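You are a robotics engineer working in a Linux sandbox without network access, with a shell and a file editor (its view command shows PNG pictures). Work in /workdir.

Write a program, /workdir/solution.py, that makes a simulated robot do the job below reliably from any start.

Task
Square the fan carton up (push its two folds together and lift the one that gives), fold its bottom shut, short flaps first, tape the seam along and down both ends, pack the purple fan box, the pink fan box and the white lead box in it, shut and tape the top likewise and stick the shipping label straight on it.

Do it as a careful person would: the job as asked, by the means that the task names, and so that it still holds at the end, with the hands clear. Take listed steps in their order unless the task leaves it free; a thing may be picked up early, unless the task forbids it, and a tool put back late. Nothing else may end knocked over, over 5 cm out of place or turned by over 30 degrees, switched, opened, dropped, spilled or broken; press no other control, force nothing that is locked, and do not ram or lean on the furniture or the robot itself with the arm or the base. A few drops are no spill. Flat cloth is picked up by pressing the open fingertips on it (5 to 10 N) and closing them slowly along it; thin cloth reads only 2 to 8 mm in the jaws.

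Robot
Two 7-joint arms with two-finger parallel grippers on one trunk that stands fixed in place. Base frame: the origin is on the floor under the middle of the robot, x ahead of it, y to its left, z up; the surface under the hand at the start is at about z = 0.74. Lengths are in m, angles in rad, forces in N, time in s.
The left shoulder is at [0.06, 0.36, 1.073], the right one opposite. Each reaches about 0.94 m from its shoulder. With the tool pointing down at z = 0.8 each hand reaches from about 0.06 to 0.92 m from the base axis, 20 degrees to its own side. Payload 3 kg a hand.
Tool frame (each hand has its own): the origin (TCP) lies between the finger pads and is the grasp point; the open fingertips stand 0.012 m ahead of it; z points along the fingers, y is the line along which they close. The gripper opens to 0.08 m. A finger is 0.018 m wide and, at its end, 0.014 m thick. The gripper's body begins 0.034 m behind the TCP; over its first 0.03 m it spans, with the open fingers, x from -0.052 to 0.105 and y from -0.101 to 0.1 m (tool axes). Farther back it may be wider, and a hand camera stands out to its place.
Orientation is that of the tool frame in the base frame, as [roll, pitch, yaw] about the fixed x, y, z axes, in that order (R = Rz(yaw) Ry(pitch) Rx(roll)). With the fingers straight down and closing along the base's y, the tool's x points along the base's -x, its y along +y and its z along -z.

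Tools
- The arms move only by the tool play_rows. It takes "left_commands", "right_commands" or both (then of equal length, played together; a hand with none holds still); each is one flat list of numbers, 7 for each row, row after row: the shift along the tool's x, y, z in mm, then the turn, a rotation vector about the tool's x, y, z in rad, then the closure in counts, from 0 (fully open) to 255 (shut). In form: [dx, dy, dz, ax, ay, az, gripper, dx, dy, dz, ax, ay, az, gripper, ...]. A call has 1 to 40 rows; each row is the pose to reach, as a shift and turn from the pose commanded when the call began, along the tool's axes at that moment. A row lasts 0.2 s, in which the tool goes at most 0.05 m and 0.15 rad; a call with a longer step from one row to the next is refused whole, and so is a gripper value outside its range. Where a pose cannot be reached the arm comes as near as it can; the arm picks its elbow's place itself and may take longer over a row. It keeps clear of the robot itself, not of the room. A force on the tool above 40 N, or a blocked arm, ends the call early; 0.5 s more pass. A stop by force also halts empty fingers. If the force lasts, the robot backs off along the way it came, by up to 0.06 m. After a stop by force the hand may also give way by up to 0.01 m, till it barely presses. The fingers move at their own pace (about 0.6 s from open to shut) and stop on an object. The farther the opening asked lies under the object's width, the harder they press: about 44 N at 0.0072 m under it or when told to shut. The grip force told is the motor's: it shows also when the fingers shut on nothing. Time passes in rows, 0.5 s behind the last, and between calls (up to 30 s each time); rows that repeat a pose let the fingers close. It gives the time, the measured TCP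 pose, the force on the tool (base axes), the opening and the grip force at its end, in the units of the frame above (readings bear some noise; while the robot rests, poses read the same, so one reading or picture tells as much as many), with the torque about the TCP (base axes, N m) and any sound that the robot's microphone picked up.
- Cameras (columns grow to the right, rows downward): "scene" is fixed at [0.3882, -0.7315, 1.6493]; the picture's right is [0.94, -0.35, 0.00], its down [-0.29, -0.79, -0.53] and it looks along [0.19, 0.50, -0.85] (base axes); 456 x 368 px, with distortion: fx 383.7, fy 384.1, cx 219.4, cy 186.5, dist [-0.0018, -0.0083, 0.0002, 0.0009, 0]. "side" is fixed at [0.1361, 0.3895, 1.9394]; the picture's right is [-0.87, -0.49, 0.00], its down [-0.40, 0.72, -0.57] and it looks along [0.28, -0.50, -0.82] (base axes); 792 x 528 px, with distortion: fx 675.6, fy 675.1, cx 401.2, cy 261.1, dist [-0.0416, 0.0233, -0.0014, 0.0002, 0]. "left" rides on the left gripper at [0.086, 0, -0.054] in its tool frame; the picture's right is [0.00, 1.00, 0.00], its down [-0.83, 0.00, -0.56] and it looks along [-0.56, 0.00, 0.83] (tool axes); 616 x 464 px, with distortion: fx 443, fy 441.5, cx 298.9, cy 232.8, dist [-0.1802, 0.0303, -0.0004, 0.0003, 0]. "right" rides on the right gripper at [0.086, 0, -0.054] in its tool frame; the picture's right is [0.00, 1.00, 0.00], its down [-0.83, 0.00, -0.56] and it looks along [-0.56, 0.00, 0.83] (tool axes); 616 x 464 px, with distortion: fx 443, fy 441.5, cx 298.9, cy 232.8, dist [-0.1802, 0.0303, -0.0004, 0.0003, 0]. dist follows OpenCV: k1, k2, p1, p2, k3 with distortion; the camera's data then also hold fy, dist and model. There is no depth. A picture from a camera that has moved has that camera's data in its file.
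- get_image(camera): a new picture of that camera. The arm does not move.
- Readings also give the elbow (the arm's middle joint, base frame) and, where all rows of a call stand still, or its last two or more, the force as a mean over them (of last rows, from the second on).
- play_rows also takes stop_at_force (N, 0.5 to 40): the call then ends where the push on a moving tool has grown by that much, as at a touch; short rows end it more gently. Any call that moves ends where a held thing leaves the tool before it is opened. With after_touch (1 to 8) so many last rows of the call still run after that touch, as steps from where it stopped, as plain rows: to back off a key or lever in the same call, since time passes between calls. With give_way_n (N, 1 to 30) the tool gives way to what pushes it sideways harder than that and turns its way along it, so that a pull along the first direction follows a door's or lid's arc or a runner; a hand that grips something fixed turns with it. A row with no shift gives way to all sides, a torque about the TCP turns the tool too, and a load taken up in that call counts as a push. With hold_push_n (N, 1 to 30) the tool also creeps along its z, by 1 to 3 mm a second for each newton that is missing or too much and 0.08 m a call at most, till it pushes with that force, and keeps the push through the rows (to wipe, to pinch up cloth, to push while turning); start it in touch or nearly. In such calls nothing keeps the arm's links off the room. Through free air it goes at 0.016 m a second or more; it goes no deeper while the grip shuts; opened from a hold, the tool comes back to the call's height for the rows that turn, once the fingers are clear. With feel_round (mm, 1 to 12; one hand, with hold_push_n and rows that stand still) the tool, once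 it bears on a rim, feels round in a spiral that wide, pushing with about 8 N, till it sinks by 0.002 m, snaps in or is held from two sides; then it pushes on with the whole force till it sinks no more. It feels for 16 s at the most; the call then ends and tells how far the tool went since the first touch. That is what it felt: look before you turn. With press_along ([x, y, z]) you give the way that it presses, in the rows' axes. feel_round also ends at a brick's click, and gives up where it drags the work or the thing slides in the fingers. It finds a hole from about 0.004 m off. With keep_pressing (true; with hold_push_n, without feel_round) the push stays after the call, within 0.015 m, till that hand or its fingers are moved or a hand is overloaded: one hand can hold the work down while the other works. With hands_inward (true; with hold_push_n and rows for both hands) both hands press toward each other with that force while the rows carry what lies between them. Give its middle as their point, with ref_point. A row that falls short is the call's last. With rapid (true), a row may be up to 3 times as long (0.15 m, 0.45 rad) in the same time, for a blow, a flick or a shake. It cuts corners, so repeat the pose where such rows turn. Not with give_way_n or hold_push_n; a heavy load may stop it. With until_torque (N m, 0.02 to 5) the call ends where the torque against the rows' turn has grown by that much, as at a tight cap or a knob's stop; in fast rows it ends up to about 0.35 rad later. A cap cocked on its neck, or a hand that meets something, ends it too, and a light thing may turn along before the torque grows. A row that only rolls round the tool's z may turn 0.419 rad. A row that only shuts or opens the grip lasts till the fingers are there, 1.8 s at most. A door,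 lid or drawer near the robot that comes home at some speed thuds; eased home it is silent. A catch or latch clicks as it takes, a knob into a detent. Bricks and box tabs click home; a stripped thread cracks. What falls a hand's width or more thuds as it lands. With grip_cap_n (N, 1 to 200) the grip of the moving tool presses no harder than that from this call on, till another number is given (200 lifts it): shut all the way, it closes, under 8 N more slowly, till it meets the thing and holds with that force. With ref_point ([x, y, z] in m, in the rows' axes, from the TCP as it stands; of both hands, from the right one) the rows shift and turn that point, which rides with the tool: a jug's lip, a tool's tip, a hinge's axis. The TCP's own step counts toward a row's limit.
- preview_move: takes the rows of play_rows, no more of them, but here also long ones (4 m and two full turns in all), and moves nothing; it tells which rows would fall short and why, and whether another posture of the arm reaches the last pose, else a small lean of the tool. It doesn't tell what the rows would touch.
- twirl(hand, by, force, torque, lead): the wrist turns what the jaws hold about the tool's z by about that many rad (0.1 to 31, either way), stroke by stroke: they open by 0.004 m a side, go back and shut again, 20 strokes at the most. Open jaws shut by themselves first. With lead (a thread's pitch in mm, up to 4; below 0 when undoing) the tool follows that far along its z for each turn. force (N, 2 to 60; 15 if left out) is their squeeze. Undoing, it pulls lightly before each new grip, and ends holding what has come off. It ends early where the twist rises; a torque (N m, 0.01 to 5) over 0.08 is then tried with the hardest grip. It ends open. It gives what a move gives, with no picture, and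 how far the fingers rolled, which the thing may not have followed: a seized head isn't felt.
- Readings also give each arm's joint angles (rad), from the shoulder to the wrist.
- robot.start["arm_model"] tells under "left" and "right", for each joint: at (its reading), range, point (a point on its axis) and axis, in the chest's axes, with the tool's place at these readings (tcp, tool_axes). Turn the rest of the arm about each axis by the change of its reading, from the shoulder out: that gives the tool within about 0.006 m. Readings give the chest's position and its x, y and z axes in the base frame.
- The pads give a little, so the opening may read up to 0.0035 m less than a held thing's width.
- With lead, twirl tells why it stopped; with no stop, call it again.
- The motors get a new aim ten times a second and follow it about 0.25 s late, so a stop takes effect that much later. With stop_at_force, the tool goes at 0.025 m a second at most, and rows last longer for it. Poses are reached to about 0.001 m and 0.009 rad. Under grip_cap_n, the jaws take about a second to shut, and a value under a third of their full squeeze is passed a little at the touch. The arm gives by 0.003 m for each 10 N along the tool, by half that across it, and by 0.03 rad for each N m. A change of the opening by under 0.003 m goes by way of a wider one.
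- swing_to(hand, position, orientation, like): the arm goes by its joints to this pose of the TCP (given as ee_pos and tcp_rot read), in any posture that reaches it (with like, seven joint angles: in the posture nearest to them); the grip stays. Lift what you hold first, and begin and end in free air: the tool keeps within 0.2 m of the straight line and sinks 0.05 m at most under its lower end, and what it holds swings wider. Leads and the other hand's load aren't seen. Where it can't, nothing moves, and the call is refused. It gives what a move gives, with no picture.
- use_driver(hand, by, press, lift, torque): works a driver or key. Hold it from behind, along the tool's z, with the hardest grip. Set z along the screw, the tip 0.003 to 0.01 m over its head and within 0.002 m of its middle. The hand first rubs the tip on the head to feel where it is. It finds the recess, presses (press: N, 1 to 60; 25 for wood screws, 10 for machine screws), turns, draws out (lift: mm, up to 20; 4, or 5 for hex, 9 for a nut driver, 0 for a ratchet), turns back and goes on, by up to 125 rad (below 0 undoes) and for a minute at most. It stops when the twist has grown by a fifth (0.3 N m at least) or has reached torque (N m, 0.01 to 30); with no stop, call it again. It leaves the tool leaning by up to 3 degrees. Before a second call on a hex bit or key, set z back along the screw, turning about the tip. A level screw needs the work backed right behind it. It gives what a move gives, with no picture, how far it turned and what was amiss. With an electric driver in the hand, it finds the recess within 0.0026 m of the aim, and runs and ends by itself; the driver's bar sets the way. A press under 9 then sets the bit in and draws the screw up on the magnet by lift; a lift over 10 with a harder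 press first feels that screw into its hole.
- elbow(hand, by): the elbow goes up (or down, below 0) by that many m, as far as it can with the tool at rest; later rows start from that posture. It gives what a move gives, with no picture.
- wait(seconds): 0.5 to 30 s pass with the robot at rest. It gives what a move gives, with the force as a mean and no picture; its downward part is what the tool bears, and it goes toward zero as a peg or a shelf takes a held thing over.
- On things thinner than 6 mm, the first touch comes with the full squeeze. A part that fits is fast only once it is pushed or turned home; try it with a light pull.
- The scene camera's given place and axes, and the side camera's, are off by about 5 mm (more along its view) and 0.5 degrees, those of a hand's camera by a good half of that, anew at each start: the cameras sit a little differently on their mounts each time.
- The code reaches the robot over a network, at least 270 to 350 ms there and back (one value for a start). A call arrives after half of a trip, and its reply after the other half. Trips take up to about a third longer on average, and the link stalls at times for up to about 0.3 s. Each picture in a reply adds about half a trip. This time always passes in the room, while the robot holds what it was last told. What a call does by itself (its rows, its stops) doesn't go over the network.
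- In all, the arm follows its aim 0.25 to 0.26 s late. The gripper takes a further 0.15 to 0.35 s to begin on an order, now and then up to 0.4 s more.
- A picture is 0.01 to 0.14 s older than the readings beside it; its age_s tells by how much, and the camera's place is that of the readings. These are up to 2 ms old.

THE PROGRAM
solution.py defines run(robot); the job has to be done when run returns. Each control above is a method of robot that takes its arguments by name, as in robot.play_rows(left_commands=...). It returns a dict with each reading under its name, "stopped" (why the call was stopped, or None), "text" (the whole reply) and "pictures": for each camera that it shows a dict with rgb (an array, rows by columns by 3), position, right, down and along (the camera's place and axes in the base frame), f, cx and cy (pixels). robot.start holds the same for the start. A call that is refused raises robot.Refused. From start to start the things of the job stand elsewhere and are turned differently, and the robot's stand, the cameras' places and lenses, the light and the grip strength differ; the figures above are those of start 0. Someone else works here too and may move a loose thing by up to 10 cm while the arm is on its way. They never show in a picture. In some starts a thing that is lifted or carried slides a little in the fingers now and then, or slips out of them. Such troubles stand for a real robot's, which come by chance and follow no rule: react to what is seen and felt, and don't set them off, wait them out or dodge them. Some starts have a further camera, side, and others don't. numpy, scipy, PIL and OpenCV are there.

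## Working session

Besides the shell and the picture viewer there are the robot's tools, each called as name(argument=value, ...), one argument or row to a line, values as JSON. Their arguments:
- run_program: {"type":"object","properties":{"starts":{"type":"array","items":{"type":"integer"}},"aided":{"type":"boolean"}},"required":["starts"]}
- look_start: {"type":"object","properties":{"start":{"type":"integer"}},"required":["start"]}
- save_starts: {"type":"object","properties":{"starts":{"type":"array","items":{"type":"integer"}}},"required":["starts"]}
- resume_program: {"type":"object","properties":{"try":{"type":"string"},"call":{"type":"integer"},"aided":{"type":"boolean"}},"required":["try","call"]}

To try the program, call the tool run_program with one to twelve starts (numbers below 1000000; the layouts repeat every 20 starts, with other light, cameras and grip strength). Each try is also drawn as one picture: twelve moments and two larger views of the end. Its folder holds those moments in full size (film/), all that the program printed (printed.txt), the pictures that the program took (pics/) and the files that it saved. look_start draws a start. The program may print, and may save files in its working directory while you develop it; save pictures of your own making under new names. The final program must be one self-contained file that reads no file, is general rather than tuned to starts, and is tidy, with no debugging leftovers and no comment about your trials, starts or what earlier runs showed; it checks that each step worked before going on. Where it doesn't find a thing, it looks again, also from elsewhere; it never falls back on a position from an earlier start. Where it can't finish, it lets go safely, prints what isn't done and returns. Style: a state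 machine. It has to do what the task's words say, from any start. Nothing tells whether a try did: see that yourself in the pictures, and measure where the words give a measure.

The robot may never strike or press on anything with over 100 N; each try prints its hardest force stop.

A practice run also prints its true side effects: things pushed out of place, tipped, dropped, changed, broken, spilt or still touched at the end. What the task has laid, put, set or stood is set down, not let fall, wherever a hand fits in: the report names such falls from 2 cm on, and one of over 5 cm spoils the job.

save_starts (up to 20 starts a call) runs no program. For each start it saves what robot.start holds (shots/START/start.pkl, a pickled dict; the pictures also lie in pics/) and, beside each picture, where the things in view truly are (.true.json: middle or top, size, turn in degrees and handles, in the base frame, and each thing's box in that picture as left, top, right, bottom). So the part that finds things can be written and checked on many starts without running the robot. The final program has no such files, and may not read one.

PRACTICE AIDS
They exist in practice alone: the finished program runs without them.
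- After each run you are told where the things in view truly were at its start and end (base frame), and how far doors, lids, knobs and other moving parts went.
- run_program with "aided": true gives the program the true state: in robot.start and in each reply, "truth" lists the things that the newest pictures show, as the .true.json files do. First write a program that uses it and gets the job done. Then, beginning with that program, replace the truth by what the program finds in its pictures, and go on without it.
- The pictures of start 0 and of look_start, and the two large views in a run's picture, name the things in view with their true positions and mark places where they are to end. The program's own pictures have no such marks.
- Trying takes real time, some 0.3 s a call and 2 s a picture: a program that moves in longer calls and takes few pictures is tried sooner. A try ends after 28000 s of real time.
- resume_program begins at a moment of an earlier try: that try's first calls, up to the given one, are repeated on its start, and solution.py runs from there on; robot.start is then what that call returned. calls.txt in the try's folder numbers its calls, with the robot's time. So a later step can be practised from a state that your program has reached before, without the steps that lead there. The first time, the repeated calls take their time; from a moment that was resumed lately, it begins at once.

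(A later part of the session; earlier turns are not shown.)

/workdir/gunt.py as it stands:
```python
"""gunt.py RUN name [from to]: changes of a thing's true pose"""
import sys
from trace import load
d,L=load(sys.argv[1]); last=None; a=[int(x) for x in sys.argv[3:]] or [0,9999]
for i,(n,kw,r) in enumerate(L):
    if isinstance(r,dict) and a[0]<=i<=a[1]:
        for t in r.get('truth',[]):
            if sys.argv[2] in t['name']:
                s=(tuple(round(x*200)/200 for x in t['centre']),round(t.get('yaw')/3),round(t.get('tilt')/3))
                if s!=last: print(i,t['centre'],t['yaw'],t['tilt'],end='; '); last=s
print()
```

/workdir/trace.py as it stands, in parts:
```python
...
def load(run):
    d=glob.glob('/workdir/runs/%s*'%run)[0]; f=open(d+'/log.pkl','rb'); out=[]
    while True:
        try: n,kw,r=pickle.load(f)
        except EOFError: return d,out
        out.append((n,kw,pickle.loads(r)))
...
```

```bash
cd /workdir && sed -n 400,852p job.py
```

```text
        return self.fetch_gun

    def holds(self):
        """The left hand beside the carton; its open fingertips on both long flaps; on the left one, off the tape's way."""
        c = self.carton
        straddle, aside = (fingertip_on(c.point(along, across, LID), Z, leaning(side, lean, side), 0.054) for along, across, side, lean
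                           in ((0.06, 0.007, heading(c.direction - 60), 30), (0.03, -0.07, -c.side, 22)))
        return shifted(aside, Z * 0.08 - c.side * 0.06), straddle, aside

    # ----- taping -----

    @staticmethod
    def gun_path(place):
        grip = lying(place) @ pose(ROLLER_FROM_ROLL) @ GUN_GRIP
        return {'right': [grip @ pose((0.03, 0, -0.26)), shifted(grip, Z * 0.07), grip]}

    def take_gun(self):
        hands = self.hands
        hands.opening['right'] = 0.056
        grip = self.close_in('gun', self.gun_path)['right'][-1]
        hands.move(right=grip, speed=0.06)
        hands.grip(right=0)
        require(hands.holds('right', HANDLE_WIDTH), 'the tape gun was missed')
        self.put_down, self.handle_widths = self.withdraw_gun, self.eyes.handle_widths()
        hands.shift(right=Z * 0.08, speed=0.06)
        hands.arms['right'].overhang = HANDLE_END

    def put_gun(self, place):
        hands = self.hands
        _, above, grip = self.gun_path(place)['right']
        if norm(step_between(hands.aim['right'], above)[0]) > 0.1:
            hands.move(right=self.gun_aloft(), speed=0.15, spin=0.5)
            hands.prepare(right=[above, grip])
        hands.move(right=[above, shifted(grip, Z * 0.02)], speed=0.1)
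        hands.touch(5, right=-Z * 0.03)
        hands.grip(right=0.052)
        self.put_down, self.eyes.places['gun'] = None, place
        hands.arms['right'].overhang = CAMERA
        hands.shift(right=Z * 0.08)

    def withdraw_gun(self):
        """Take the gun off whatever it touches and put it back, if it is still in the hand."""
        hands = self.hands
        if hands.gap('right') > HANDLE_WIDTH / 2:
            hands.shift(right=np.clip(hands.force('right') * 0.003, -0.012, 0.012) * [1, 1, 0] + Z * 0.005, speed=0.04)
            hands.shift(right=Z * 0.1, speed=0.08)
            self.put_gun(self.gun_home)

    def fetch_gun(self):
        self.take_gun()
        return self.start_tape

    def gun_pose(self, along, up, lean):
        """The tool, when the roller is at this place on the seam and the handle leans back by `lean`."""
        c = self.carton
        return pose(c.point(along, 0, LID + up), rotation(c.side, -lean) @ axes(c.side, -Z)) @ self.gun_grip

    def gun_aloft(self):
        """The tool at home, with the gun hanging down from it and the handle's end clear of the forearm."""
        side = heading(min(self.carton.direction, 195) + 90)
        return pose(self.hands.home['right'], rotation(side, -TOP_LEAN) @ axes(side, -Z) @ GUN_GRIP[:3, :3], WRIST)

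    def tape_path(self, end_lean):
        out = OUTER_LENGTH + ROLLER
        stages = ((-out - 0.010, 0.04, TOP_LEAN), (-out - 0.010, -TAPE_DOWN, FIRST_LEAN), (-out, 0, TOP_LEAN),
                  (-0.03, ROLLER, TOP_LEAN), (OUTER_LENGTH, ROLLER, -30), (out, -0.012, end_lean), (out, -TAPE_DOWN, end_lean),
                  (out + 0.02, -0.045, CUT_LEAN), (out + 0.025, -0.02, -30), (out + 0.03, 0.06, -10))
        return [self.gun_aloft(), *(self.gun_pose(*stage) for stage in stages), self.gun_aloft()]

    def feel_wall(self, along, up, lean):
        """Bring the roller from this place against an end wall. Tells where along the seam it then is."""
        hands = self.hands
        inward = -np.sign(along) * self.carton.end
        hands.move(right=self.gun_pose(along, up, lean), speed=0.06, spin=0.3, dwell=3)
        lever = np.cross(self.carton.point(along, 0, LID + up) - hands.aim['right'][:3, 3], -inward)
        idle, stiffness = hands.torque('right'), GRIP_STIFFNESS / (lever @ lever)
        gone = hands.bear(2, 0.028, lambda: (hands.torque('right') - idle) @ lever / (lever @ lever), stiffness, right=inward)
        return along - np.sign(along) * (gone - 2 / stiffness)

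    def roll_on_wall(self, along, *stages):
        """Roll through these heights and leans, with the wrist twisted as if the wall were so much farther inward.

        The jaws give beyond some torque, which keeps the push even.
        """
        for up, lean, beyond in stages:
            tool = self.gun_pose(along - np.sign(along) * 0.002, up, lean)
            lever = np.cross(self.carton.point(along, 0, LID + up) - tool[:3, 3], -np.sign(along) * self.carton.end)
            self.hands.move(right=turned(tool, lever, np.degrees(beyond / norm(lever)), tool[:3, 3]), speed=0.025, spin=0.2, dwell=2)

    def rips(self):
        """How often the tape has been heard coming off the roll, once in every 3 cm, since it last snapped."""
        return ' '.join(self.hands.heard).split('snap')[-1].count('rip')

    def start_tape(self):
        """Stick the tape's end on the far wall and roll it up to the edge."""
        hands = self.hands
        self.gun_grip = GUN_GRIP
        self.end_lean = min(END_LEANS, key=lambda lean: hands.plan(right=self.tape_path(lean))['right'][2] + lean / 12)
        path = self.tape_path(self.end_lean)
        hands.move(right=path[0], speed=0.1, spin=0.4)
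        hands.prepare(right=path)
        hands.move(right=path[1], dwell=2)
        pivot = handle_pivot(self.handle_widths, self.eyes.handle_widths())
        require(abs(pivot) < 8, 'the tape gun has slid in the fingers')
        self.gun_grip = GUN_GRIP @ pose(turn=rotation(Y, -pivot * (pivot > 1.1)))
        if self.holding_down:
            hands.bear(13, 0.012, left=-Z)
        hands.move(right=self.tape_path(self.end_lean)[1:3], speed=0.08, dwell=3)
        self.weight = hands.force('right')[2]
        for firmness in (1, 1.4, 1.8):
            hands.heard.clear()
            wall = self.feel_wall(-OUTER_LENGTH - ROLLER - 0.008, -TAPE_DOWN, FIRST_LEAN)
            self.roll_on_wall(wall, (-TAPE_DOWN, FIRST_LEAN, 0.007 * firmness), (-0.034, -10, 0.009 * firmness),
                              (-0.012, TOP_LEAN, 0.011 * firmness))
            if self.rips() > 1:
                break
            hands.move(right=self.gun_pose(wall - 0.012, -0.012, TOP_LEAN), speed=0.04)
        require(self.rips(), 'the tape did not take')
        c = self.carton
        self.carton = Carton(*c.point(wall + OUTER_LENGTH + ROLLER, 0, 0)[:2], c.direction, c.corner, c.rim)
        return self.run_tape

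    def run_tape(self):
        """Roll the tape along the seam; half way, the left hand steps aside."""
        hands = self.hands

        def roll(depth, *stages):
            for along, lean in stages:
                hands.move(right=self.gun_pose(along, ROLLER - depth, lean), speed=0.04, spin=0.3, dwell=2)
                depth += hands.bear(8, 0.025, lambda: hands.force('right')[2] - self.weight, right=-Z)
            return depth

        hands.move(right=[self.gun_pose(-OUTER_LENGTH - ROLLER + 0.007, 0, TOP_LEAN),
                          self.gun_pose(-OUTER_LENGTH - ROLLER + 0.010, 0.012, TOP_LEAN)], speed=0.03)
        sunk = roll(0, (-OUTER_LENGTH + 0.008, TOP_LEAN), (-0.07, TOP_LEAN), (-0.03, TOP_LEAN))
        require(self.rips() > 3, 'the tape did not follow the seam')
        if self.holding_down:
            aside = self.holds()[-1]
            hands.move(left=[shifted(hands.aim['left'], Z * 0.03), shifted(aside, Z * 0.03), aside], dwell=2)
            hands.bear(14, 0.012, left=-Z)
        roll(sunk, (0.05, -18), (OUTER_LENGTH - 0.008, -28))
        return self.end_tape

    def end_tape(self):
        """Roll the tape down the near wall and cut it."""
        hands, lean = self.hands, self.end_lean
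        off_wall = OUTER_LENGTH + ROLLER + 0.007
        hands.move(right=[self.gun_pose(OUTER_LENGTH + 0.014, 0.011, -38), self.gun_pose(off_wall, -0.003, lean)], speed=0.03, spin=0.3)
        hands.heard.clear()
        for firmness in (1, 1.4, 1.8):
            wall = self.feel_wall(off_wall, -0.012, lean)
            self.roll_on_wall(wall, (-0.012, lean, 0.006 * firmness), (-0.032, lean, 0.008 * firmness), (-TAPE_DOWN, lean, 0.01 * firmness))
            if self.rips() > 1:
                break
            hands.move(right=self.gun_pose(off_wall, -TAPE_DOWN, lean), speed=0.04)
        self.roll_on_wall(wall, (-TAPE_DOWN, CUT_LEAN, 0.004))
        hands.move(right=self.tape_path(lean)[-4:-1], speed=0.06, spin=0.4)
        require('snap' in hands.heard, 'the tape was not cut')
        if self.holding_down:
            hands.move(left=[shifted(hands.aim['left'], Z * 0.04), self.holds()[0]])
            self.holding_down = False
        hands.park('left')
        return self.return_gun

    def return_gun(self):
        self.put_gun(self.gun_home)
        return self.check_tape

    def recover_gun(self):
        """Find the gun wherever it has got to, and lay it in its place again."""
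        if self.eyes.gun_overturned():
            self.flip_gun('overturned gun', HANDLE_OVERTURNED, HANDLE)
            return self.recover_gun
        if not self.holding_down and not alike(self.eyes.places['gun'], self.gun_home, 0.03, 15):
            self.take_gun()
            self.put_gun(self.gun_home)
        return self.check_tape

    def flip_gun(self, name, before, after):
        """Raise the gun by the end of its handle till it hangs in the fingers, turn it round, and lay it down again."""
        hands, goal = self.hands, np.array([np.clip(self.gun_home[0], 0.52, 0.66), self.gun_home[1], 45])

        def raised(place, handle, angle, lean, camera):
            back, (_, aside, up) = -heading(place[2]), handle.mean(0)
            nose, tail = placed([(GUN_NOSE, aside, 0), (GUN_TAIL + 0.015, aside, up)], lying(place))
            return pose(nose + rotation(np.cross(back, Z), angle) @ (tail - nose), leaning(back, lean, camera * back))

        def lifting(place):
            pinch, slanted = raised(place, before, 0, -15, 1), raised(place, before, 45, 0, 1)
            return {'right': [shifted(pinch, Z * 0.27), shifted(pinch, Z * 0.1), pinch, slanted, shifted(slanted, Z * 0.11)]}

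        lay = [raised(goal, after, angle, 0.42 * angle, -1) for angle in (88, 70, 55, 40, 25, 12, 4)]
        lay[:1] = shifted(lay[0], Z * 0.05), shifted(lay[0], Z * 0.012)
        hands.opening['right'] = 0.056
        pinch, *lift = self.close_in(name, lifting)['right'][2:]
        hands.move(right=pinch, speed=0.06)
        hands.grip(right=0, squeeze=14)
        require(hands.holds('right', HANDLE_WIDTH), 'the tape gun was missed')
        hands.move(right=lift, speed=0.08)
        hands.prepare(right=lay)
        hands.move(right=lay[1:], speed=0.06)
        hands.touch(4, right=-Z * 0.025)
        hands.grip(right=0.052)
        hands.shift(right=Z * 0.1)
        self.eyes.places['gun'] = goal

    def check_tape(self):
        if self.holding_down:
            return self.fetch_gun
        self.find_carton(self.carton, SHUT)
        if not self.eyes.taped(self.carton):
            return self.fetch_gun
        self.to_do.pop(0)
        return self.turn_over if self.to_pack else self.face_feeder

    # ----- turning over -----

    def carry_clamped(self, goal, holds):
        """Clamp the shut carton, take it through these holds (middle, direction, roll, pitch) and set it down at the goal."""
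        hands = self.hands
        approach = [clamping(*holds[0], up, 0.015) for up in (0.13, 0)]
        carried = [clamping(*hold, 0, -0.004) for hold in holds[:-1]] + [clamping(*holds[-1], 0.008, -0.004)]
        released = [clamping(*holds[-1], up, gap) for up, gap in ((0, 0.012), (0.03, 0.03), (0.16, 0.05))]

        hands.opening.update(left=WIDE_OPEN, right=WIDE_OPEN)
        hands.prepare(**together(approach, carried, released))
        hands.move(**together(approach), speed=0.12)
        hands.move(*carried[0], speed=0.025, dwell=2)
        across = heading(holds[0][1] + 90)
        require((hands.force('right') - hands.force('left')) @ across > 6, 'the carton is not clamped')
        self.put_down = self.lower_carton
        hands.move(**together(carried), speed=0.07, spin=0.45)
        hands.touch(3, left=-Z * 0.016, right=-Z * 0.016)
        self.put_down, self.carton = None, goal
        hands.move(**together(released), speed=0.08)

    def turn_over(self):
        c, goal = self.carton, self.packing_place()
        start, end = c.point(0, 0, CLAMP_HEIGHT - WALL), goal.point(0, 0, -CLAMP_HEIGHT)
        aloft = np.array([*end[:2], TABLE + 0.225])
        lifted = [(start + (aloft - start) * [s, s, 1], c.direction + (goal.direction - c.direction) * s, 0, 45 * (1 - s * s))
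                  for s in np.linspace(0, 1, 11)]
        rolled = [(aloft, goal.direction, roll, 0) for roll in np.linspace(0, -180, 13)[1:]]
        lowered = [(aloft + (end - aloft) * s, goal.direction, -180, 31 * min(1, 2 * s)) for s in np.linspace(0, 1, 7)[1:]]
        self.carry_clamped(goal, [(start, c.direction, 0, 45), *lifted, *rolled, *lowered])
        return self.check_turned

    def check_turned(self):
        upright = self.carton.rim == RIM_UPRIGHT
        self.find_carton(self.carton, OPEN if upright else SHUT)
        return self.pack if upright else self.turn_over

    # ----- packing -----

    def packing(self, name, place, flip, camera):
        """The stages of putting a box in the carton, across it, with the camera to the left (-1) or right (1).

        The hand only fits in the middle. From there a fan box is shoved towards its end: by rolling the open hand,
        then with shut fingers behind it, and at last by opening them.
        """
        c, towards = self.carton, BOX_END[name]
        length, width, height = BOXES[name]
        grip = height - (0.022 if towards else 0.011)
        hold = (min(0.02, length / 5), 0, TIP)
        floor, tallest = CARD / 2 - WALL, BOXES['pink'][2]
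        pick = pose(lying(place)[:3, 3] + Z * grip, axes(-Z, heading(place[2] + flip)), hold)

        def carried(along, up):
            return pose(c.point(along * towards, 0, up), axes(-Z, camera * c.side), hold)

        def inside(along, up, roll, pad=0):
            """The fingertips, or the pad this far behind their middle, over the boxes' tops; the wrist rolled back."""
            turn = rotation(np.cross(c.end, Z), towards * roll) @ leaning(-camera * c.side, 10, camera * c.side)
            behind = -towards * np.sign(turn[:, 1] @ c.end) * pad
            return pose(c.point(along * towards, 0, floor + tallest + up), turn, (0, behind, TIP))

        over, rest = carried(0, FLAP + 0.025 + grip), floor + max(grip, tallest - 0.043)
        stages = dict(reach=[pick @ pose((0.07, 0, -0.25)), shifted(pick, Z * 0.055)],
                      pick=[pick],
                      carry=[shifted(pick, Z * (over[2, 3] - pick[2, 3])), over],
                      lower=[carried(0, rest + 0.02)])
        if towards:
            pad = width / 2 + 0.005
            stages.update(shove=[inside(-pad, -0.016, 0, pad), inside(0.011, -0.013, 19, pad), inside(0.007, 0.012, 17, pad),
                                 inside(0, 0.014, 0)],
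                          behind=[inside(-0.019, 0.008, -10)],
                          push=[inside(-0.019, -0.016, -10), inside(0.011, -0.016, 0)],
                          leave=[inside(0, -0.010, 0), carried(0, floor + tallest + 0.03), over])
        else:
            stages.update(leave=[over])
        return stages

    def pack(self):
        hands, name = self.hands, self.to_pack[0]
        width = BOXES[name][1]

        def put_back():
            if hands.gap(hand) > width / 2:
                high, above = stages['carry'][hand][0], stages['reach'][hand][-1]
                hands.move(**{hand: [shifted(hands.aim[hand], Z * (high - hands.aim[hand])[2, 3]), high, above]}, speed=0.1)
                hands.touch(3, **{hand: -Z * 0.06})

        def path_of(place, flip, camera):
            return chain(self.packing(name, place, flip, camera))

        if not self.packers(self.carton, name):
            self.carry_carton(self.packing_place())
        ways = product(self.packers(self.carton, name) or HANDS, (0, 180), (-1, 1))
        hand, flip, camera = min(ways, key=lambda way: hands.strain(way[0], path_of(self.eyes.places[name], *way[1:])))
        hands.park(other(hand))
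        hands.opening[hand] = width + 0.02
        self.close_in(name, lambda place: {hand: path_of(place, flip, camera)})
        stages = {key: {hand: stage} for key, stage in self.packing(name, self.eyes.places[name], flip, camera).items()}
        hands.move(**stages['pick'], speed=0.05)
        hands.grip(**{hand: 0}, squeeze=BOX_SQUEEZE)
        require(hands.holds(hand, width), 'the %s box was missed' % name)
        self.put_down = put_back
        hands.move(**stages['carry'], speed=0.15)
        require(not hands.move(**stages['lower'], speed=0.025, stop_at_force=8), 'the %s box does not go in' % name)
        hands.touch(3, **{hand: -Z * (0.028 if BOX_END[name] else 0.022)})
        self.put_down = None
        hands.grip(**{hand: width + 0.01})
        if BOX_END[name]:
            hands.move(**stages['shove'], speed=0.03, spin=0.3)
            hands.grip(**{hand: 0})
            hands.move(**stages['behind'], speed=0.04, dwell=2)
            require(not hands.touch(4, **{hand: -Z * 0.024}), 'the %s box was not shoved aside' % name)
            hands.move(**stages['push'], speed=0.03, spin=0.3)
            hands.grip(**{hand: 0.04})
            hands.grip(**{hand: 0.072})
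            hands.grip(**{hand: 0.03})
        hands.move(**stages['leave'], speed=0.1)
        return self.check_box

    def check_box(self):
        name = self.to_pack[0]
        self.find_carton(self.carton)
        if self.eyes.inside(self.carton, name, BOX_END[name]):
            self.to_pack.pop(0)
            self.to_do.pop(0)
        return self.pack if self.to_pack else self.square

    # ----- labelling -----

    def face_feeder(self):
        """Move the carton where it is out of the way to the label, and where both hands have room at its near end."""
        c, goal = self.carton, self.packing_place()
        if c.direction > 205 or c.room(self.label_way()) < 0.02:
            way = [c.towards(goal, share) for share in (0, *np.linspace(0, 1, 7), 1)]
            self.carry_clamped(goal, [(on.point(0, 0, -CLAMP_HEIGHT), on.direction, 0, 50) for on in way])
            self.find_carton(goal, SHUT)
        return self.label

    def label_way(self):
        return rim_points([LABEL_WAY], self.eyes.places['label'])

    def labelling(self, place, skew):
        """The stages in which the left hand peels the label off by its free end and lays it on a long flap, far end first."""
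        c, free_end = self.carton, heading(place[2])

        def pinching(point, behind, pitch):
            """The fingertips on this point of a label that slopes down ahead, at an angle of `skew` to its length."""
            in_line = axes(-behind * cos(pitch) - Z * sin(pitch), np.cross(behind, Z))
            return pose(point, in_line @ rotation(Y, skew), (0, 0, TIP))

        def laying(angle, pitch, up=0):
            return pinching(c.point(-0.049 + 0.096 * cos(angle), -LABEL_OFFSET, LID + 0.096 * sin(angle) + up), c.end, pitch)

        pinch = pinching(lying(place)[:3, 3] + free_end * (LABEL_LENGTH / 2 - 0.015) + Z * (FEEDER_HEIGHT + 0.003), free_end, 36)
        laid = laying(19, 46)
        return dict(reach=[shifted(pinch @ pose(-Z * 0.10), Z * 0.13), shifted(pinch, free_end * 0.04 + Z * 0.05)],
                    pinch=[shifted(pinch, free_end * 0.035), pinch],
                    peel=[shifted(pinch, Z * 0.105 - free_end * 0.037), shifted(pinch, Z * 0.17 - free_end * 0.02)],
                    carry=[laying(49, 36, 0.07), laying(49, 36, 0.01)],
                    lay=[laying(49, 36, 0.002), laying(40, 38), laying(30, 42), laid],
                    leave=[shifted(laid, c.end * 0.045), shifted(laid, c.end * 0.05 + Z * 0.06), shifted(laid, Z * 0.08 - c.side * 0.15)])

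    def label(self):
        hands, eyes, c = self.hands, self.eyes, self.carton
        away = unit(c.side * 1.4 - c.end)
        dabs = [fingertip_on(c.point(along, -LABEL_OFFSET, LID + 0.008), Z, leaning(away, 26, away))
                for along in np.linspace(-0.044, 0.046, 6)]
        hands.opening.update(left=0.032, right=0)
        skew = min((0, 15, 30), key=lambda skew: hands.strain('left', chain(self.labelling(eyes.places['label'], skew))) + skew / 100)
        hands.park('right')
        self.close_in('label', lambda place: {'left': chain(self.labelling(place, skew))}, clear_of=dabs)
        stages = self.labelling(eyes.places['label'], skew)
        hands.move(left=stages['pinch'], speed=0.05)
        hands.grip(left=0.010)
        hands.shift(left=Z * 0.010, speed=0.04)
        hands.grip(left=0)
        hands.move(left=stages['peel'], speed=0.04)
        hands.go_home('right')
        hands.move(left=stages['carry'], speed=0.12)
        hands.move(left=stages['lay'], speed=0.03)
        hands.prepare(right=[shifted(dabs[0], c.side * 0.12 + Z * 0.06), *dabs])
        for dab in dabs:
            hands.move(right=dab, speed=0.08)
            require(hands.touch(6, right=-Z * 0.018), 'the lid was not felt')
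            hands.bear(12, 0.008, right=-Z)
            if dab is dabs[0]:
                hands.grip(left=0.024)
                hands.move(left=stages['leave'], speed=0.04)
                hands.go_home('left')
            hands.move(right=dab, speed=0.04)
        hands.shift(right=Z * 0.08)
        return self.check_label

    def check_label(self):
        self.find_carton(self.carton, SHUT)
        askew = self.eyes.label_on(self.carton, -LABEL_OFFSET)
        if askew is None:
            return self.face_feeder
        self.to_do = ['straighten the label'] if abs(askew) > 8 else []
        return None

    # ----- after a failure -----

    def let_go(self):
        """Set down what is carried, and take the hands up and away; but not one that keeps the flaps shut."""
        hands = self.hands
        free = ['right'] if self.holding_down else HANDS
        hands.settle(*free)
        if self.put_down:
            self.put_down()
        self.put_down, hands.arms['right'].overhang = None, CAMERA
        hands.grip(**{hand: min(hands.gap(hand) + 0.016, WIDE_OPEN) for hand in free})
        hands.retreat(*free)


def attempt(action):
    """What the action returns, and whether it ran to its end."""
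    try:
        return action(), True
    except Exception as trouble:
        print('  %s failed: %s' % (action.__name__, trouble))
        return None, False


def run(robot):
    job = Job(robot)
    state, entered = job.survey, Counter()
    while state and entered[state, job.to_do[0]] < TRIES:
        print(state.__name__)
        entered[state, job.to_do[0]] += 1
        following, worked = attempt(state)
        if not worked and any(attempt(job.let_go)[1] for _ in range(TRIES)):
            following = getattr(job, AFTER_FAILURE.get(state.__name__, state.__name__))
        state = following
    if job.to_do:
        job.holding_down = False
        attempt(job.let_go)
    print('Not done: %s.' % '; '.join(job.to_do) if job.to_do else 'All done.')
```

```bash
cd /workdir && ls runs | tail -30 && cat trace.py && cat runs/050_start35/printed.txt | head -40
```

```text
048_start34
048_start39
048_start45
048_start61
048_start64
048_start77
049_start20
049_start27
049_start28
049_start32
049_start33
049_start34
049_start38
049_start39
049_start45
049_start61
049_start64
049_start77
050_start27
050_start29
050_start31
050_start35
050_start37
050_start38
050_start41
050_start44
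050_start47
050_start54
050_start58
050_start6
"""trace.py RUN [from to] [q]"""
import sys,glob,pickle,re,numpy as np
def load(run):
    d=glob.glob('/workdir/runs/%s*'%run)[0]; f=open(d+'/log.pkl','rb'); out=[]
    while True:
        try: n,kw,r=pickle.load(f)
        except EOFError: return d,out
        out.append((n,kw,pickle.loads(r)))
if __name__=='__main__':
    d,L=load(sys.argv[1]); src=open(d+'/solution.py').read().split('\n'); a=[int(x) for x in sys.argv[2:] if x.lstrip('-').isdigit()]; a=(a+[0,10**6][len(a):]); T={}; last=''
    if a[0]<0: a[0]+=len(L)
    for i,(n,kw,r) in enumerate(L):
        if isinstance(r,dict):
            for t in r.get('truth',[]): T[t['name']]=t
        if not a[0]<=i<=a[1] or n=='start': continue
        w=kw.get('where',[]); line=src[w[0][1]-1].strip().replace('hands.','').replace('self.','')[:34] if w else ''
        if isinstance(r,str): print(i,n,line,'REFUSED',r); continue
        if n=='get_image':
            if 'p' in sys.argv[2:]: print(i,'pic',kw['camera'])
            continue
        o='%d %s%s|'%(i,'' if n=='play_rows' else n[:5]+' ',line)
        for h in('left','right'):
            if h+'_commands' in kw or kw.get('hand')==h or np.linalg.norm(r[h+'_force'])>2.5:
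                o+=' %s F%s g%.0f'%(h[0].upper(),','.join('%.0f'%x for x in r[h+'_force']),r[h+'_finger_gap']*1000)
                if 'x' in sys.argv[2:]: o+=' '+','.join('%.0f'%(x*1000) for x in r[h+'_ee_pos'])
                if 'q' in sys.argv[2:]: o+=' q'+','.join('%.1f'%x for x in r[h+'_joint angles'])
                if 'm' in sys.argv[2:]: o+=' M'+','.join('%.2f'%x for x in r[h+'_moment'])
        s=' '.join(''.join(w[0] for w in k.split()[2:])+'=%.0f'%t['now'] for k,t in sorted(T.items()) if abs(t.get('now',0))>2.5 and 'back wall' not in k and 'right wall' not in k)
        if 'fan carton' in T: c=T['fan carton']; s+=' c%s/%d/%d'%(','.join('%.0f'%(x*1000) for x in c['centre']),c['yaw'],c['tilt'])
        if s!=last: o+=' | '+s; last=s
        ex=[l for l in r['text'].split('\n') if not l.startswith(('t:','left_','right_','chest','left joints','right joints','stops so far','head'))]
        print(o,' '.join('TOUCH' if 'as much as was asked' in l else '!!'+l[:170] for l in ex))
#33   stand_up failed: a move was cut short: stopped in row 9 (left hand): the force on the tool passed its limit at 51 N (the readings are from after the stop); the commanded pose is now the measured one
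#77   stand_up failed: a move was cut short: stopped in row 9 (left hand): the force on the tool passed its limit at 51 N (the readings are from after the stop); the commanded pose is now the measured one
#205    pivot -0.4
#275    taped True
#321    inside True
#351    inside True
#373    inside True
#440    pivot -0.2
#517    taped True
#586    label_on -0.4828895040853922
#586 All done.
```

```bash
cd /workdir && cat fake.py
```

```text
"""offline kinematic check:  python3 fake.py [layouts]"""
import pickle,sys,json,os,warnings; warnings.simplefilter('ignore')
for f in ('core.py','things.py','sight.py','eyes.py','job.py','layouts.py'): exec(open('/workdir/'+f).read())
np.set_printoptions(precision=2,suppress=True,linewidth=170)
def off_segment(point, start, end):
    """Distance of a point from each of many line segments."""
    run = end - start
    share = np.clip(((point - start) * run).sum(-1) / (run * run).sum(-1), 0, 1)
    return norm(start + share[..., None] * run - point, axis=-1)


def boxpts(x,y,z,n=(2,5,3)): return np.array([[a,b,c] for a in np.linspace(*x,n[0]) for b in np.linspace(*y,n[1]) for c in np.linspace(*z,n[2])])/1000
HANDP=np.vstack([boxpts((-20,20),(-102,102),(-35,-100),(2,9,3)),boxpts((-52,-28),(-15,15),(-44,-85),(2,2,2)),np.array([[x,y,z] for x,z in((93,-48),(110,-70),(93,-84),(76,-62),(55,-80)) for y in(-13,13)])/1000])
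GUNP=np.array([[-107+55*cos(a),60+55*sin(a),z] for a in range(0,360,30) for z in(-27,27)]+[[13*cos(a),13*sin(a),z] for a in range(0,360,90) for z in(-27,27)]+[[-297,33,0],[-240,33,0]])/1000
def spheres(arm,q,gap,gun):
    p,R,P,A=arm.chain(q[None]); p,R,P,A=p[0],R[0],P[0],A[0]
    f=np.array([[x,s*(gap/2+t),z] for x in(-.009,.009) for s in(-1,1) for t,z in((.014,.012),(.026,-.025))])
    H=np.vstack([HANDP,f]+([(inv(GUN_GRIP)@np.c_[GUNP,np.ones(len(GUNP))].T).T[:,:3]] if gun else []))@R.T+p
    d=A[4]*np.sign(A[4]@(P[3]-P[4]))
    m=np.sign(-P[0][1]); y=A[5]*m
    S=[(P[0]+A[1]*s,.072) for s in(-.07,.07)]+[(P[0]-Z*s,.065) for s in(.1,.2)]+[(P[0]+(P[2]-P[0])*s,.06) for s in(.5,.75,1)]+[(P[3]+A[3]*s,.058) for s in(-.055,.055)]
    S+=[(P[4]+d*s+y*o,r) for s,o,r in((.38,0,.06),(.3,0,.06),(.23,0,.06),(.19,.04,.045),(.14,.07,.035),(.07,.085,.035),(0,.08,.042))]+[(P[4],.053)]
    S+=[(p-R[:,2]*s,r) for s,r in((.14,.046),(.2,.05),(.245,.045))]+[(p+R@[.045,.045,-.128],.03)]
    L=[x for x,_ in S]; r=[x for _,x in S]
    return np.vstack([L,H]),np.r_[r,np.zeros(len(H))],len(L)
NM='sh sh col col up up up el el f38 f30 f23 f19 f14 f7 f0 wr l7 l7 l7 knob h'.split()
def boxdist(P,c,yaw,size):
    d=np.abs((P-c)@axes(Z,heading(yaw)))-np.array(size)/2
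    return norm(np.maximum(d,0),axis=1)+np.minimum(d.max(1),0)
class Fake:
    class Refused(Exception): pass
    def __init__(s,n):
        s.start=pickle.load(open('/workdir/shots/%d/start.pkl'%n,'rb')); s.T=T=layout(n); s.arms={h:Arm(s.start,h) for h in HANDS}
        s.q={h:np.array(s.start[h+'_joint angles']) for h in HANDS}; s.gap={h:.08 for h in HANDS}; s.cmd={h:s.fk(h) for h in HANDS}
        s.obs={k:(np.array(t['centre']),t['yaw'],t['size']) for k,t in T.items() if isinstance(t,dict) and 'size' in t and 'centre' in t and k not in('fan carton','leaflet','shipping label') and t['size'][2]<0.2}
        e=T['edge']; s.obs['table']=(np.array([e+.4,0,.715]),0,(.8,2,.05)); s.obs['wall']=(np.array([.5,T['red tape gun']['centre'][1]-.27-.5,1]),0,(3,1,3))
        s.obs['leaflet']=None
        s.gun=False; s.reset(); s.time=0; s.job=None; s.skip=set()
    def reset(s): s.w={}
    def note(s,k,v,what):
        if v<s.w.get(k,(9,))[0]:
            f=sys._getframe(1)
            while f and not isinstance(f.f_locals.get('self'),(Job,Eyes)): f=f.f_back
            s.w[k]=(v,what+('@%s%d'%(f.f_code.co_name[:3],f.f_lineno) if f else ''))
    def fk(s,h): p,R,_,_=s.arms[h].chain(s.q[h][None]); return pose(p[0],R[0])
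    def check(s,hands,tag=''):
        S={h:spheres(s.arms[h],s.q[h],s.gap[h],s.gun and h=='right') for h in HANDS}
        for h in hands:
            a=s.arms[h]; m=np.minimum(s.q[h]-a.low,a.high-s.q[h]); s.note(h[0]+'J',m.min(),'j%d'%(m.argmin()+1)+tag)
            P,r,nl=S[h]; P,r,nl=P[4:],r[4:],nl-4
            for k,o in s.obs.items():
                if k in s.skip or (k=='red tape gun' and s.gun): continue
                d=(off_segment(P*[1,0,1],np.array([s.T['leaf'],0,.74]),np.array([s.T['leaf']+.097,0,1.005])) if o is None else boxdist(P,*o))-r
                if k=='red tape gun':
                    Q=(P-o[0])@axes(Z,heading(o[1]))-[.035,.009,0]
                    d=np.minimum(np.maximum(norm(Q[:,:2],axis=1)-.055,Q[:,2]-.027),np.minimum(boxdist(Q,np.array([-.125,-.027,0]),0,(.131,.022,.03)),boxdist(Q,np.array([.06,-.052,0]),0,(.12,.044,.056))))-r
                if k=='table': d=d[:nl+len(HANDP)]
                i=d.argmin(); s.note(h[0]+'C',d[i],k.split()[0]+(':link%d'%i if i<nl else ':h%d'%(i-nl))+tag)
            c=getattr(s.job,'carton',None)
            if c is not None:
                top=c.rim+(FLAP if getattr(s,'open',True) else .01); n=len(P) if tag or getattr(s,'transit',0) else nl-4
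                d=boxdist(P[:n],c.middle+Z*top/2,c.direction,(.247,.207,top))-r[:n]; s.note(h[0]+'C',d.min(),'carton:%d'%d.argmin()+tag)
        if s.gun:
            a=s.arms['right']; _,_,P,A=a.chain(s.q['right'][None]); tip=(s.fk('right')@[.115,0,0,1])[:3]
            s.note('rC',min(off_segment(tip,a.shoulder,a.shoulder-Z*.33),off_segment(tip,a.shoulder,P[0,2]),off_segment(tip,a.shoulder-.085*A[0,1],a.shoulder+.085*A[0,1]))-.085,'handle'+tag)
            B=a.balls(P,A)[0][8:13]; s.note('rC',(norm(B[:,:3]-tip,axis=1)-B[:,3]).min()-.015,'handle/fore'+tag)
        nl=S['left'][2]
        for h,o in (HANDS,HANDS[::-1]):
            P,r,_=S[h]; d=norm(P[:,None]-S[o][0][:nl],axis=2)-r[:,None]-S[o][1][:nl]; i,j=np.unravel_index(d.argmin(),d.shape); s.note('AA',d.min(),'%s:%s/%s'%(h[0],NM[min(i,21)],NM[j])+tag)
            T=s.fk(o); Q=(P-T[:3,3])@T[:3,:3]
            for nm,c,z in (('body',(0,0,-.0675),(.04,.204,.065)),('back',(-.04,0,-.065),(.024,.03,.041)),('cam',(.093,0,-.066),(.034,.026,.036)),('fing',(0,0,-.012),(.018,s.gap[o]+.04,.047))):
                d=boxdist(Q,np.array(c),0,z)-r; s.note('HH',d.min(),'%s%d/%s'%(h[0],d.argmin(),nm)+tag)
    def reply(s,stopped=None,text=''):
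        r={'stopped':stopped,'text':text,'t':s.time}
        for h in HANDS:
            T=s.cmd[h]; r.update({h+'_ee_pos':T[:3,3],h+'_tcp_rot':Rotation.from_matrix(T[:3,:3]).as_euler('xyz'),h+'_force':[0,0,0],h+'_moment':[0,0,0],h+'_finger_gap':s.gap[h],h+'_joint angles':s.q[h]})
        return r
    def play_rows(s,stop_at_force=None,**kw):
        rows={h:np.reshape(kw[h+'_commands'],(-1,7)) for h in HANDS if h+'_commands' in kw}; base=dict(s.cmd); n=len(next(iter(rows.values())))
        if stop_at_force: n=(n+1)//2
        for k in range(n):
            for h,R in rows.items():
                s.cmd[h]=base[h]@pose(R[k,:3]/1000,Rotation.from_rotvec(R[k,3:6]).as_matrix()); s.gap[h]=.08*(1-R[k,6]/255)
                q,e,_,_=s.arms[h].solve(s.q[h][None],s.cmd[h],4); s.q[h]=q[0]; s.note(h[0]+'E',-e[0],str(s.cmd[h][:3,3]))
            if k%2==0 or k==n-1: s.check(rows)
        s.time+=n*.2+.9
        if os.environ.get('Q') in rows: print('        q',s.q[os.environ['Q']],s.cmd[os.environ['Q']][:3,3])
        return s.reply(*(('touch','as much as was asked') if stop_at_force else ()))
    def wait(s,seconds): s.time+=seconds; return s.reply()
    def swing_to(s,hand,position,orientation,like):
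        q0=s.q[hand]; s.cmd[hand]=pose(position,Rotation.from_euler('xyz',orientation).as_matrix())
        for t in np.linspace(0,1,9): s.q[hand]=q0+(np.array(like)-q0)*t; s.check([hand],'~')
        if os.environ.get('V'): print('      swing',hand,np.array(like))
        s.time+=4; return s.reply()
    def report(s):
        o=[]
        for k,lim in(('lE',-.002),('rE',-.002),('lJ',.08),('rJ',.08),('lC',.008),('rC',.008),('AA',.022),('HH',.01),('CC',.01)):
            if k in s.w and s.w[k][0]<lim: o.append('%s %.3f %s'%(k,*s.w[k]))
        s.reset(); return '; '.join(o)
def layout(n):
    T=things(n); x=json.load(open('/workdir/extra.json')).get(str(n),{}) if os.path.exists('/workdir/extra.json') else {}
    for k,v in x.items(): T.setdefault(k,v)
    if 'fan carton' not in T: T['fan carton']=dict(centre=[.55,-.25,.742],yaw=-90)
    c=np.array(T['fan carton']['centre']); u=heading(T['fan carton']['yaw'])
    if 'red tape gun' not in T: T['red tape gun']=dict(centre=list(c+u*.43+Z*.027),yaw=0,size=[.31,.128,.058])
    if 'label feeder' not in T: L=T['shipping label']; T['label feeder']=dict(centre=list(np.array(L['centre'])+.026*heading(L['yaw']+90)-Z*.038),yaw=L['yaw'],size=[.12,.118,.075])
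    if 'edge' not in T: T['edge']=T['red scrap tray']['centre'][0]-.29 if 'red scrap tray' in T else T['leaflet']['centre'][0]-.527 if 'leaflet' in T else T['label feeder']['centre'][0]-.34
    T['leaf']=T['leaflet']['centre'][0]-.097 if 'leaflet' in T else T['edge']+.42
    return T
exec(open('/workdir/fakejob.py').read())
```

```bash
cd /workdir && python3 trace.py 050_start35 24 36 x q; python3 trace.py 050_start35 70 78 x q; python3 trace.py 050_start35 112 124 x q; python3 gunt.py 050_start35 "white lead box" 0 200; python3 -c "
from trace import load
d,L=load('050_start35')
T={}
for n,kw,r in L[:33]:
    if isinstance(r,dict):
        for t in r.get('truth',[]): T[t['name']]=t
for k,t in T.items(): print(k,{a:b for a,b in t.items() if a in('centre','yaw','size')})
"
```

```text
24 prepare(clear_of, **paths)| L F-0,1,-0 g40 455,323,1125 q0.2,-0.5,-0.0,2.4,-0.1,1.2,-1.2 R F1,-0,-1 g40 478,-461,1144 q-0.3,-0.4,0.0,2.3,0.0,1.2,-1.8 |  c498,-170,742/-90/0 
25 swing prepare(clear_of, **paths)| R F1,-1,-1 g40 480,-503,1148 q-0.2,-0.4,-0.0,2.3,-0.2,1.2,-1.7 
26 swing prepare(clear_of, **paths)| L F-0,-0,0 g40 460,357,1131 q0.8,-0.6,-0.6,2.4,-0.6,1.4,-1.1 
27 prepare(clear_of, **paths)| L F-1,-0,-0 g40 501,-58,1016 q1.1,0.4,-0.3,1.7,-0.1,1.3,-0.8 R F1,-0,-0 g40 498,-528,1018 q-0.3,-0.2,-0.1,2.5,-0.3,0.8,-1.7 
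30 move(**{hand: path[1] for hand, pa| L F-1,-0,0 g40 500,-38,857 q1.1,0.5,-0.3,1.9,-0.0,0.9,-0.8 R F-0,0,-0 g40 502,-509,859 q-0.2,0.2,-0.1,2.5,-0.5,0.4,-1.5 |  c499,-174,742/-90/0 
33 move(**together(standing_up(place,| L F1,0,-0 g40 502,-50,786 q1.0,0.7,-0.3,1.8,0.0,0.8,-0.8 R F0,-1,-1 g40 501,-509,770 q-0.2,0.4,-0.2,2.5,-0.6,0.2,-1.3 !!stopped in row 9 (left hand): the force on the tool passed its limit at 51 N (the readings are from after the stop); the commanded pose is now the measured one
34 grip(**{hand: min(gap(hand) + 0.01| L F-1,0,1 g56 502,-49,787 q1.0,0.7,-0.3,1.8,0.0,0.8,-0.8 R F-0,-1,0 g56 501,-508,771 q-0.2,0.4,-0.2,2.5,-0.6,0.2,-1.3 
35 retreat(*free)| L F-0,-0,0 g56 503,-57,826 q1.0,0.6,-0.3,1.8,-0.0,0.9,-0.8 R F0,-0,0 g56 502,-502,810 q-0.2,0.3,-0.1,2.5,-0.6,0.3,-1.4 
36 retreat(*free)| L F-1,0,1 g56 501,-56,1071 q1.0,0.3,-0.3,1.6,-0.1,1.4,-0.8 R F0,-0,-1 g56 502,-503,1060 q-0.2,-0.3,-0.0,2.4,-0.3,1.0,-1.7 
70 swing prepare(clear_of, **paths)| L F-0,-0,0 g40 460,357,1131 q0.8,-0.6,-0.6,2.4,-0.6,1.4,-1.1 |  c499,-178,742/-90/0 
71 prepare(clear_of, **paths)| L F1,-1,0 g40 500,-56,1016 q1.1,0.4,-0.3,1.7,-0.1,1.3,-0.8 R F0,1,0 g40 499,-525,1019 q-0.3,-0.2,-0.1,2.5,-0.3,0.8,-1.7 
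74 move(**{hand: path[1] for hand, pa| L F-0,-0,-0 g40 505,-43,857 q1.1,0.6,-0.3,1.9,-0.0,0.9,-0.8 R F0,-0,-0 g40 500,-510,859 q-0.3,0.2,-0.1,2.5,-0.5,0.4,-1.5 
77 move(**together(standing_up(place,| L F-1,-1,-1 g40 505,-52,784 q1.0,0.7,-0.2,1.8,-0.0,0.9,-0.8 R F0,-0,-0 g40 500,-512,771 q-0.2,0.4,-0.2,2.5,-0.6,0.2,-1.3 !!stopped in row 9 (left hand): the force on the tool passed its limit at 51 N (the readings are from after the stop); the commanded pose is now the measured one
78 grip(**{hand: min(gap(hand) + 0.01| L F1,1,-1 g56 505,-52,786 q1.0,0.7,-0.2,1.8,-0.0,0.8,-0.8 R F-1,-1,0 g56 500,-512,771 q-0.2,0.4,-0.2,2.5,-0.6,0.2,-1.3 
112 prepare(clear_of, **paths)| L F1,-0,-0 g40 456,321,1124 q0.2,-0.5,-0.0,2.4,-0.1,1.2,-1.2 R F0,1,-0 g40 479,-459,1143 q-0.2,-0.4,0.0,2.3,0.0,1.2,-1.8 |  c498,-180,742/-90/0 
113 swing prepare(clear_of, **paths)| R F-0,-1,-1 g40 480,-503,1147 q-0.2,-0.4,-0.0,2.3,-0.2,1.2,-1.7 
114 swing prepare(clear_of, **paths)| L F0,-1,0 g40 460,357,1130 q0.8,-0.6,-0.6,2.4,-0.6,1.4,-1.1 
115 prepare(clear_of, **paths)| L F-1,-0,0 g40 500,-56,1016 q1.1,0.4,-0.3,1.7,-0.1,1.3,-0.8 R F0,1,-0 g40 497,-524,1018 q-0.3,-0.2,-0.0,2.5,-0.3,0.8,-1.7 
118 move(**{hand: path[1] for hand, pa| L F1,0,0 g40 494,-44,858 q1.1,0.5,-0.3,1.9,-0.0,0.9,-0.7 R F0,-0,0 g40 498,-514,859 q-0.3,0.2,-0.1,2.5,-0.5,0.4,-1.5 
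121 move(**together(standing_up(place,| L F0,-0,-0 g40 494,-45,757 q1.0,0.8,-0.3,1.8,-0.0,0.8,-0.7 R F-0,-0,-0 g40 498,-514,759 q-0.2,0.5,-0.2,2.5,-0.6,0.2,-1.3 
122 move(**together(standing_up(place,| L F-5,27,9 g40 496,-53,757 q1.0,0.8,-0.3,1.8,-0.0,0.8,-0.7 R F0,-30,-0 g40 496,-505,760 q-0.2,0.5,-0.2,2.5,-0.7,0.2,-1.2 |  c498,-178,742/-90/0 
123 push += bear(32, 0.008, **inward)| L F-6,32,10 g40 496,-53,757 q1.0,0.8,-0.3,1.8,-0.0,0.8,-0.7 R F0,-32,-0 g40 496,-505,760 q-0.1,0.4,-0.2,2.5,-0.7,0.2,-1.2 |  c499,-178,742/-90/0 
124 move(**together(standing_up(place,| L F0,10,-1 g40 496,-51,762 q1.0,0.7,-0.3,1.9,0.0,0.7,-0.8 R F1,-9,3 g40 498,-482,848 q-0.2,0.2,-0.0,2.6,-0.4,0.4,-1.4 | lw=30 c499,-179,744/-90/1 
0 [0.495, -0.009, 0.76] 96.0 0; 
fan carton {'centre': [0.499, -0.174, 0.742], 'size': [0.24, 0.101, 0.004], 'yaw': -90.0}
purple fan box {'centre': [0.435, 0.088, 0.778], 'size': [0.054, 0.178, 0.076], 'yaw': -90.0}
fan carton inside {'size': [0.228, 0.188], 'yaw': -90.0}
pink fan box {'centre': [0.517, 0.217, 0.778], 'size': [0.054, 0.178, 0.076], 'yaw': -98.0}
white lead box {'centre': [0.495, -0.009, 0.76], 'size': [0.04, 0.1, 0.04], 'yaw': 96.0}
shipping label {'centre': [0.618, 0.06, 0.815], 'size': [0.092, 0.114, 0.0], 'yaw': -90.0}
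fan carton left top flap {'centre': [0.596, -0.154, 0.749]}
fan carton front top flap {'centre': [0.6, -0.175, 0.742]}
fan carton back top flap {'centre': [0.6, -0.374, 0.753]}
leaflet {'centre': [0.837, -0.29, 0.873], 'size': [0.42, 0.193, 0.265], 'yaw': -90.0}
fan carton left wall {'centre': [0.499, -0.154, 0.749]}
label feeder {'centre': [0.644, 0.06, 0.777], 'size': [0.12, 0.118, 0.075], 'yaw': -90.0}
fan carton right top flap {'centre': [0.596, -0.395, 0.745]}
fan carton back wall {'centre': [0.498, -0.374, 0.753]}
fan carton right wall {'centre': [0.498, -0.394, 0.745]}
fan carton left bottom flap {'centre': [0.402, -0.154, 0.749]}
new impeller {'centre': [0.473, 0.415, 0.752], 'size': [0.04, 0.04, 0.024], 'yaw': -90.0}
red tape gun {'centre': [0.507, -0.611, 0.769], 'size': [0.307, 0.125, 0.058], 'yaw': 10.0}
red scrap tray {'centre': [0.598, 0.375, 0.755], 'size': [0.12, 0.1, 0.03], 'yaw': -90.0}
fan carton back bottom flap {'centre': [0.397, -0.374, 0.753]}
fan carton right bottom flap {'centre': [0.401, -0.394, 0.745]}
broken impeller {'centre': [0.393, 0.495, 0.752], 'size': [0.04, 0.04, 0.024], 'yaw': -90.0}
fan carton front bottom flap {'centre': [0.398, -0.174, 0.742]}
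```

```bash
cd /workdir && python3 trace.py 050_start35 11 23 x; python3 trace.py 050_start35 58 68 x;  python3 trace.py 050_start35 100 111 x; cat runs/050_start35/states.txt | head -14 | tr '\n' ' '; python3 finds.py 050_start35 | head -30
```

```text
13 prepare(clear_of, **paths)| R F0,1,-0 g80 478,-489,1145 |  c498,-170,742/-90/0 
14 swing prepare(clear_of, **paths)| R F0,-1,0 g80 480,-460,1144 
15 prepare(clear_of, **paths)| R F-0,-0,-0 g80 498,-272,1121 
17 move(**{hand: path[1] for hand, pa| R F-1,0,-0 g80 499,-274,962 
19 move(right=shifted(close_in('flat'| R F-0,-1,1 g80 499,-273,774 
20 require(touch(3, right=-Z * 0.02),| R F0,-0,-0 g80 500,-273,767 TOUCH
21 bear(5, 0.008, right=-Z)| R F-1,-1,5 g80 500,-273,766 
22 shift(right=right * slide, speed=0| R F-0,4,4 g80 500,-292,767 
23 shift(right=Z * 0.05)| R F0,-0,0 g80 499,-293,814 
58 prepare(clear_of, **paths)| R F0,-1,-0 g80 500,-275,1121 |  c499,-174,742/-90/0 
60 move(**{hand: path[1] for hand, pa| R F-1,-0,-0 g80 500,-276,961 
62 move(right=shifted(close_in('flat'| R F0,0,1 g80 499,-277,773 
63 require(touch(3, right=-Z * 0.02),| R F1,-0,1 g80 500,-277,767 TOUCH
64 bear(5, 0.008, right=-Z)| R F1,-1,3 g80 500,-277,766 
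65 bear(5, 0.008, right=-Z)| R F-1,-1,6 g80 500,-277,766 
66 shift(right=right * slide, speed=0| R F-0,4,6 g80 500,-289,767 |  c499,-178,742/-90/0 
67 shift(right=Z * 0.05)| R F-1,-1,-0 g80 499,-291,814 
68 prepare(clear_of, **paths)| L F-0,0,-0 g40 456,322,1124 R F1,0,-0 g40 480,-461,1144 
100 prepare(clear_of, **paths)| R F0,0,1 g80 477,-488,1145 |  c499,-178,742/-90/0 
101 swing prepare(clear_of, **paths)| R F0,1,1 g80 480,-460,1143 
102 prepare(clear_of, **paths)| R F1,-0,-0 g80 500,-278,1121 
104 move(**{hand: path[1] for hand, pa| R F0,-0,0 g80 500,-280,961 
106 move(right=shifted(close_in('flat'| R F-0,-0,0 g80 500,-280,773 
107 require(touch(3, right=-Z * 0.02),| R F0,1,2 g80 500,-280,767 TOUCH
108 bear(5, 0.008, right=-Z)| R F1,-1,3 g80 500,-280,767 
109 bear(5, 0.008, right=-Z)| R F-1,-1,5 g80 500,-280,767 
110 shift(right=right * slide, speed=0| R F-1,4,6 g80 500,-289,767 |  c498,-180,742/-90/0 
111 shift(right=Z * 0.05)| R F2,-0,-0 g80 498,-291,814 
0 survey 12 make_room 23 stand_up 37 check_standing 43 survey 55 make_room 67 stand_up 81 check_standing 87 survey 99 make_room 111 stand_up 132 check_standing 138 square 154 fold_short Traceback (most recent call last):
  File "/workdir/finds.py", line 28, in <module>
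    if name=='carton' and pl is not None: e+=' k%.0f/%.0f'%(pl[3],t[3] if t is not None else 0)+(' guess%.0f,%.0f,%.0f'%(*(g[:2]-t[:2])*1000,wrap(g[2]-t[2],180)) if t is not None else '')
                                                            ~~^^^
IndexError: index 3 is out of bounds for axis 0 with size 3
```

```bash
cd /workdir; for r in $(ls -d runs/04[5-9]* runs/050*); do b=$(basename $r); n=$(awk '/make_room/{a=$1} /stand_up/{if(a!=""&&$1>a){print a"-"$1; a=""}}' $r/states.txt 2>/dev/null | tr '\n' ' '); [ -n "$n" ] && echo $b $n; done
```

```text
047_start41 12-37
047_start57 12-23
048_start23 12-38
048_start28 12-26
048_start39 12-26
048_start61 12-37
048_start77 12-23
049_start28 12-26
049_start38 12-24
049_start39 12-26 65-76
049_start61 12-37
049_start77 12-23
050_start29 12-24
050_start35 12-23 55-67 99-111
050_start37 12-23
050_start38 12-23
050_start41 12-37
050_start58 12-23
```

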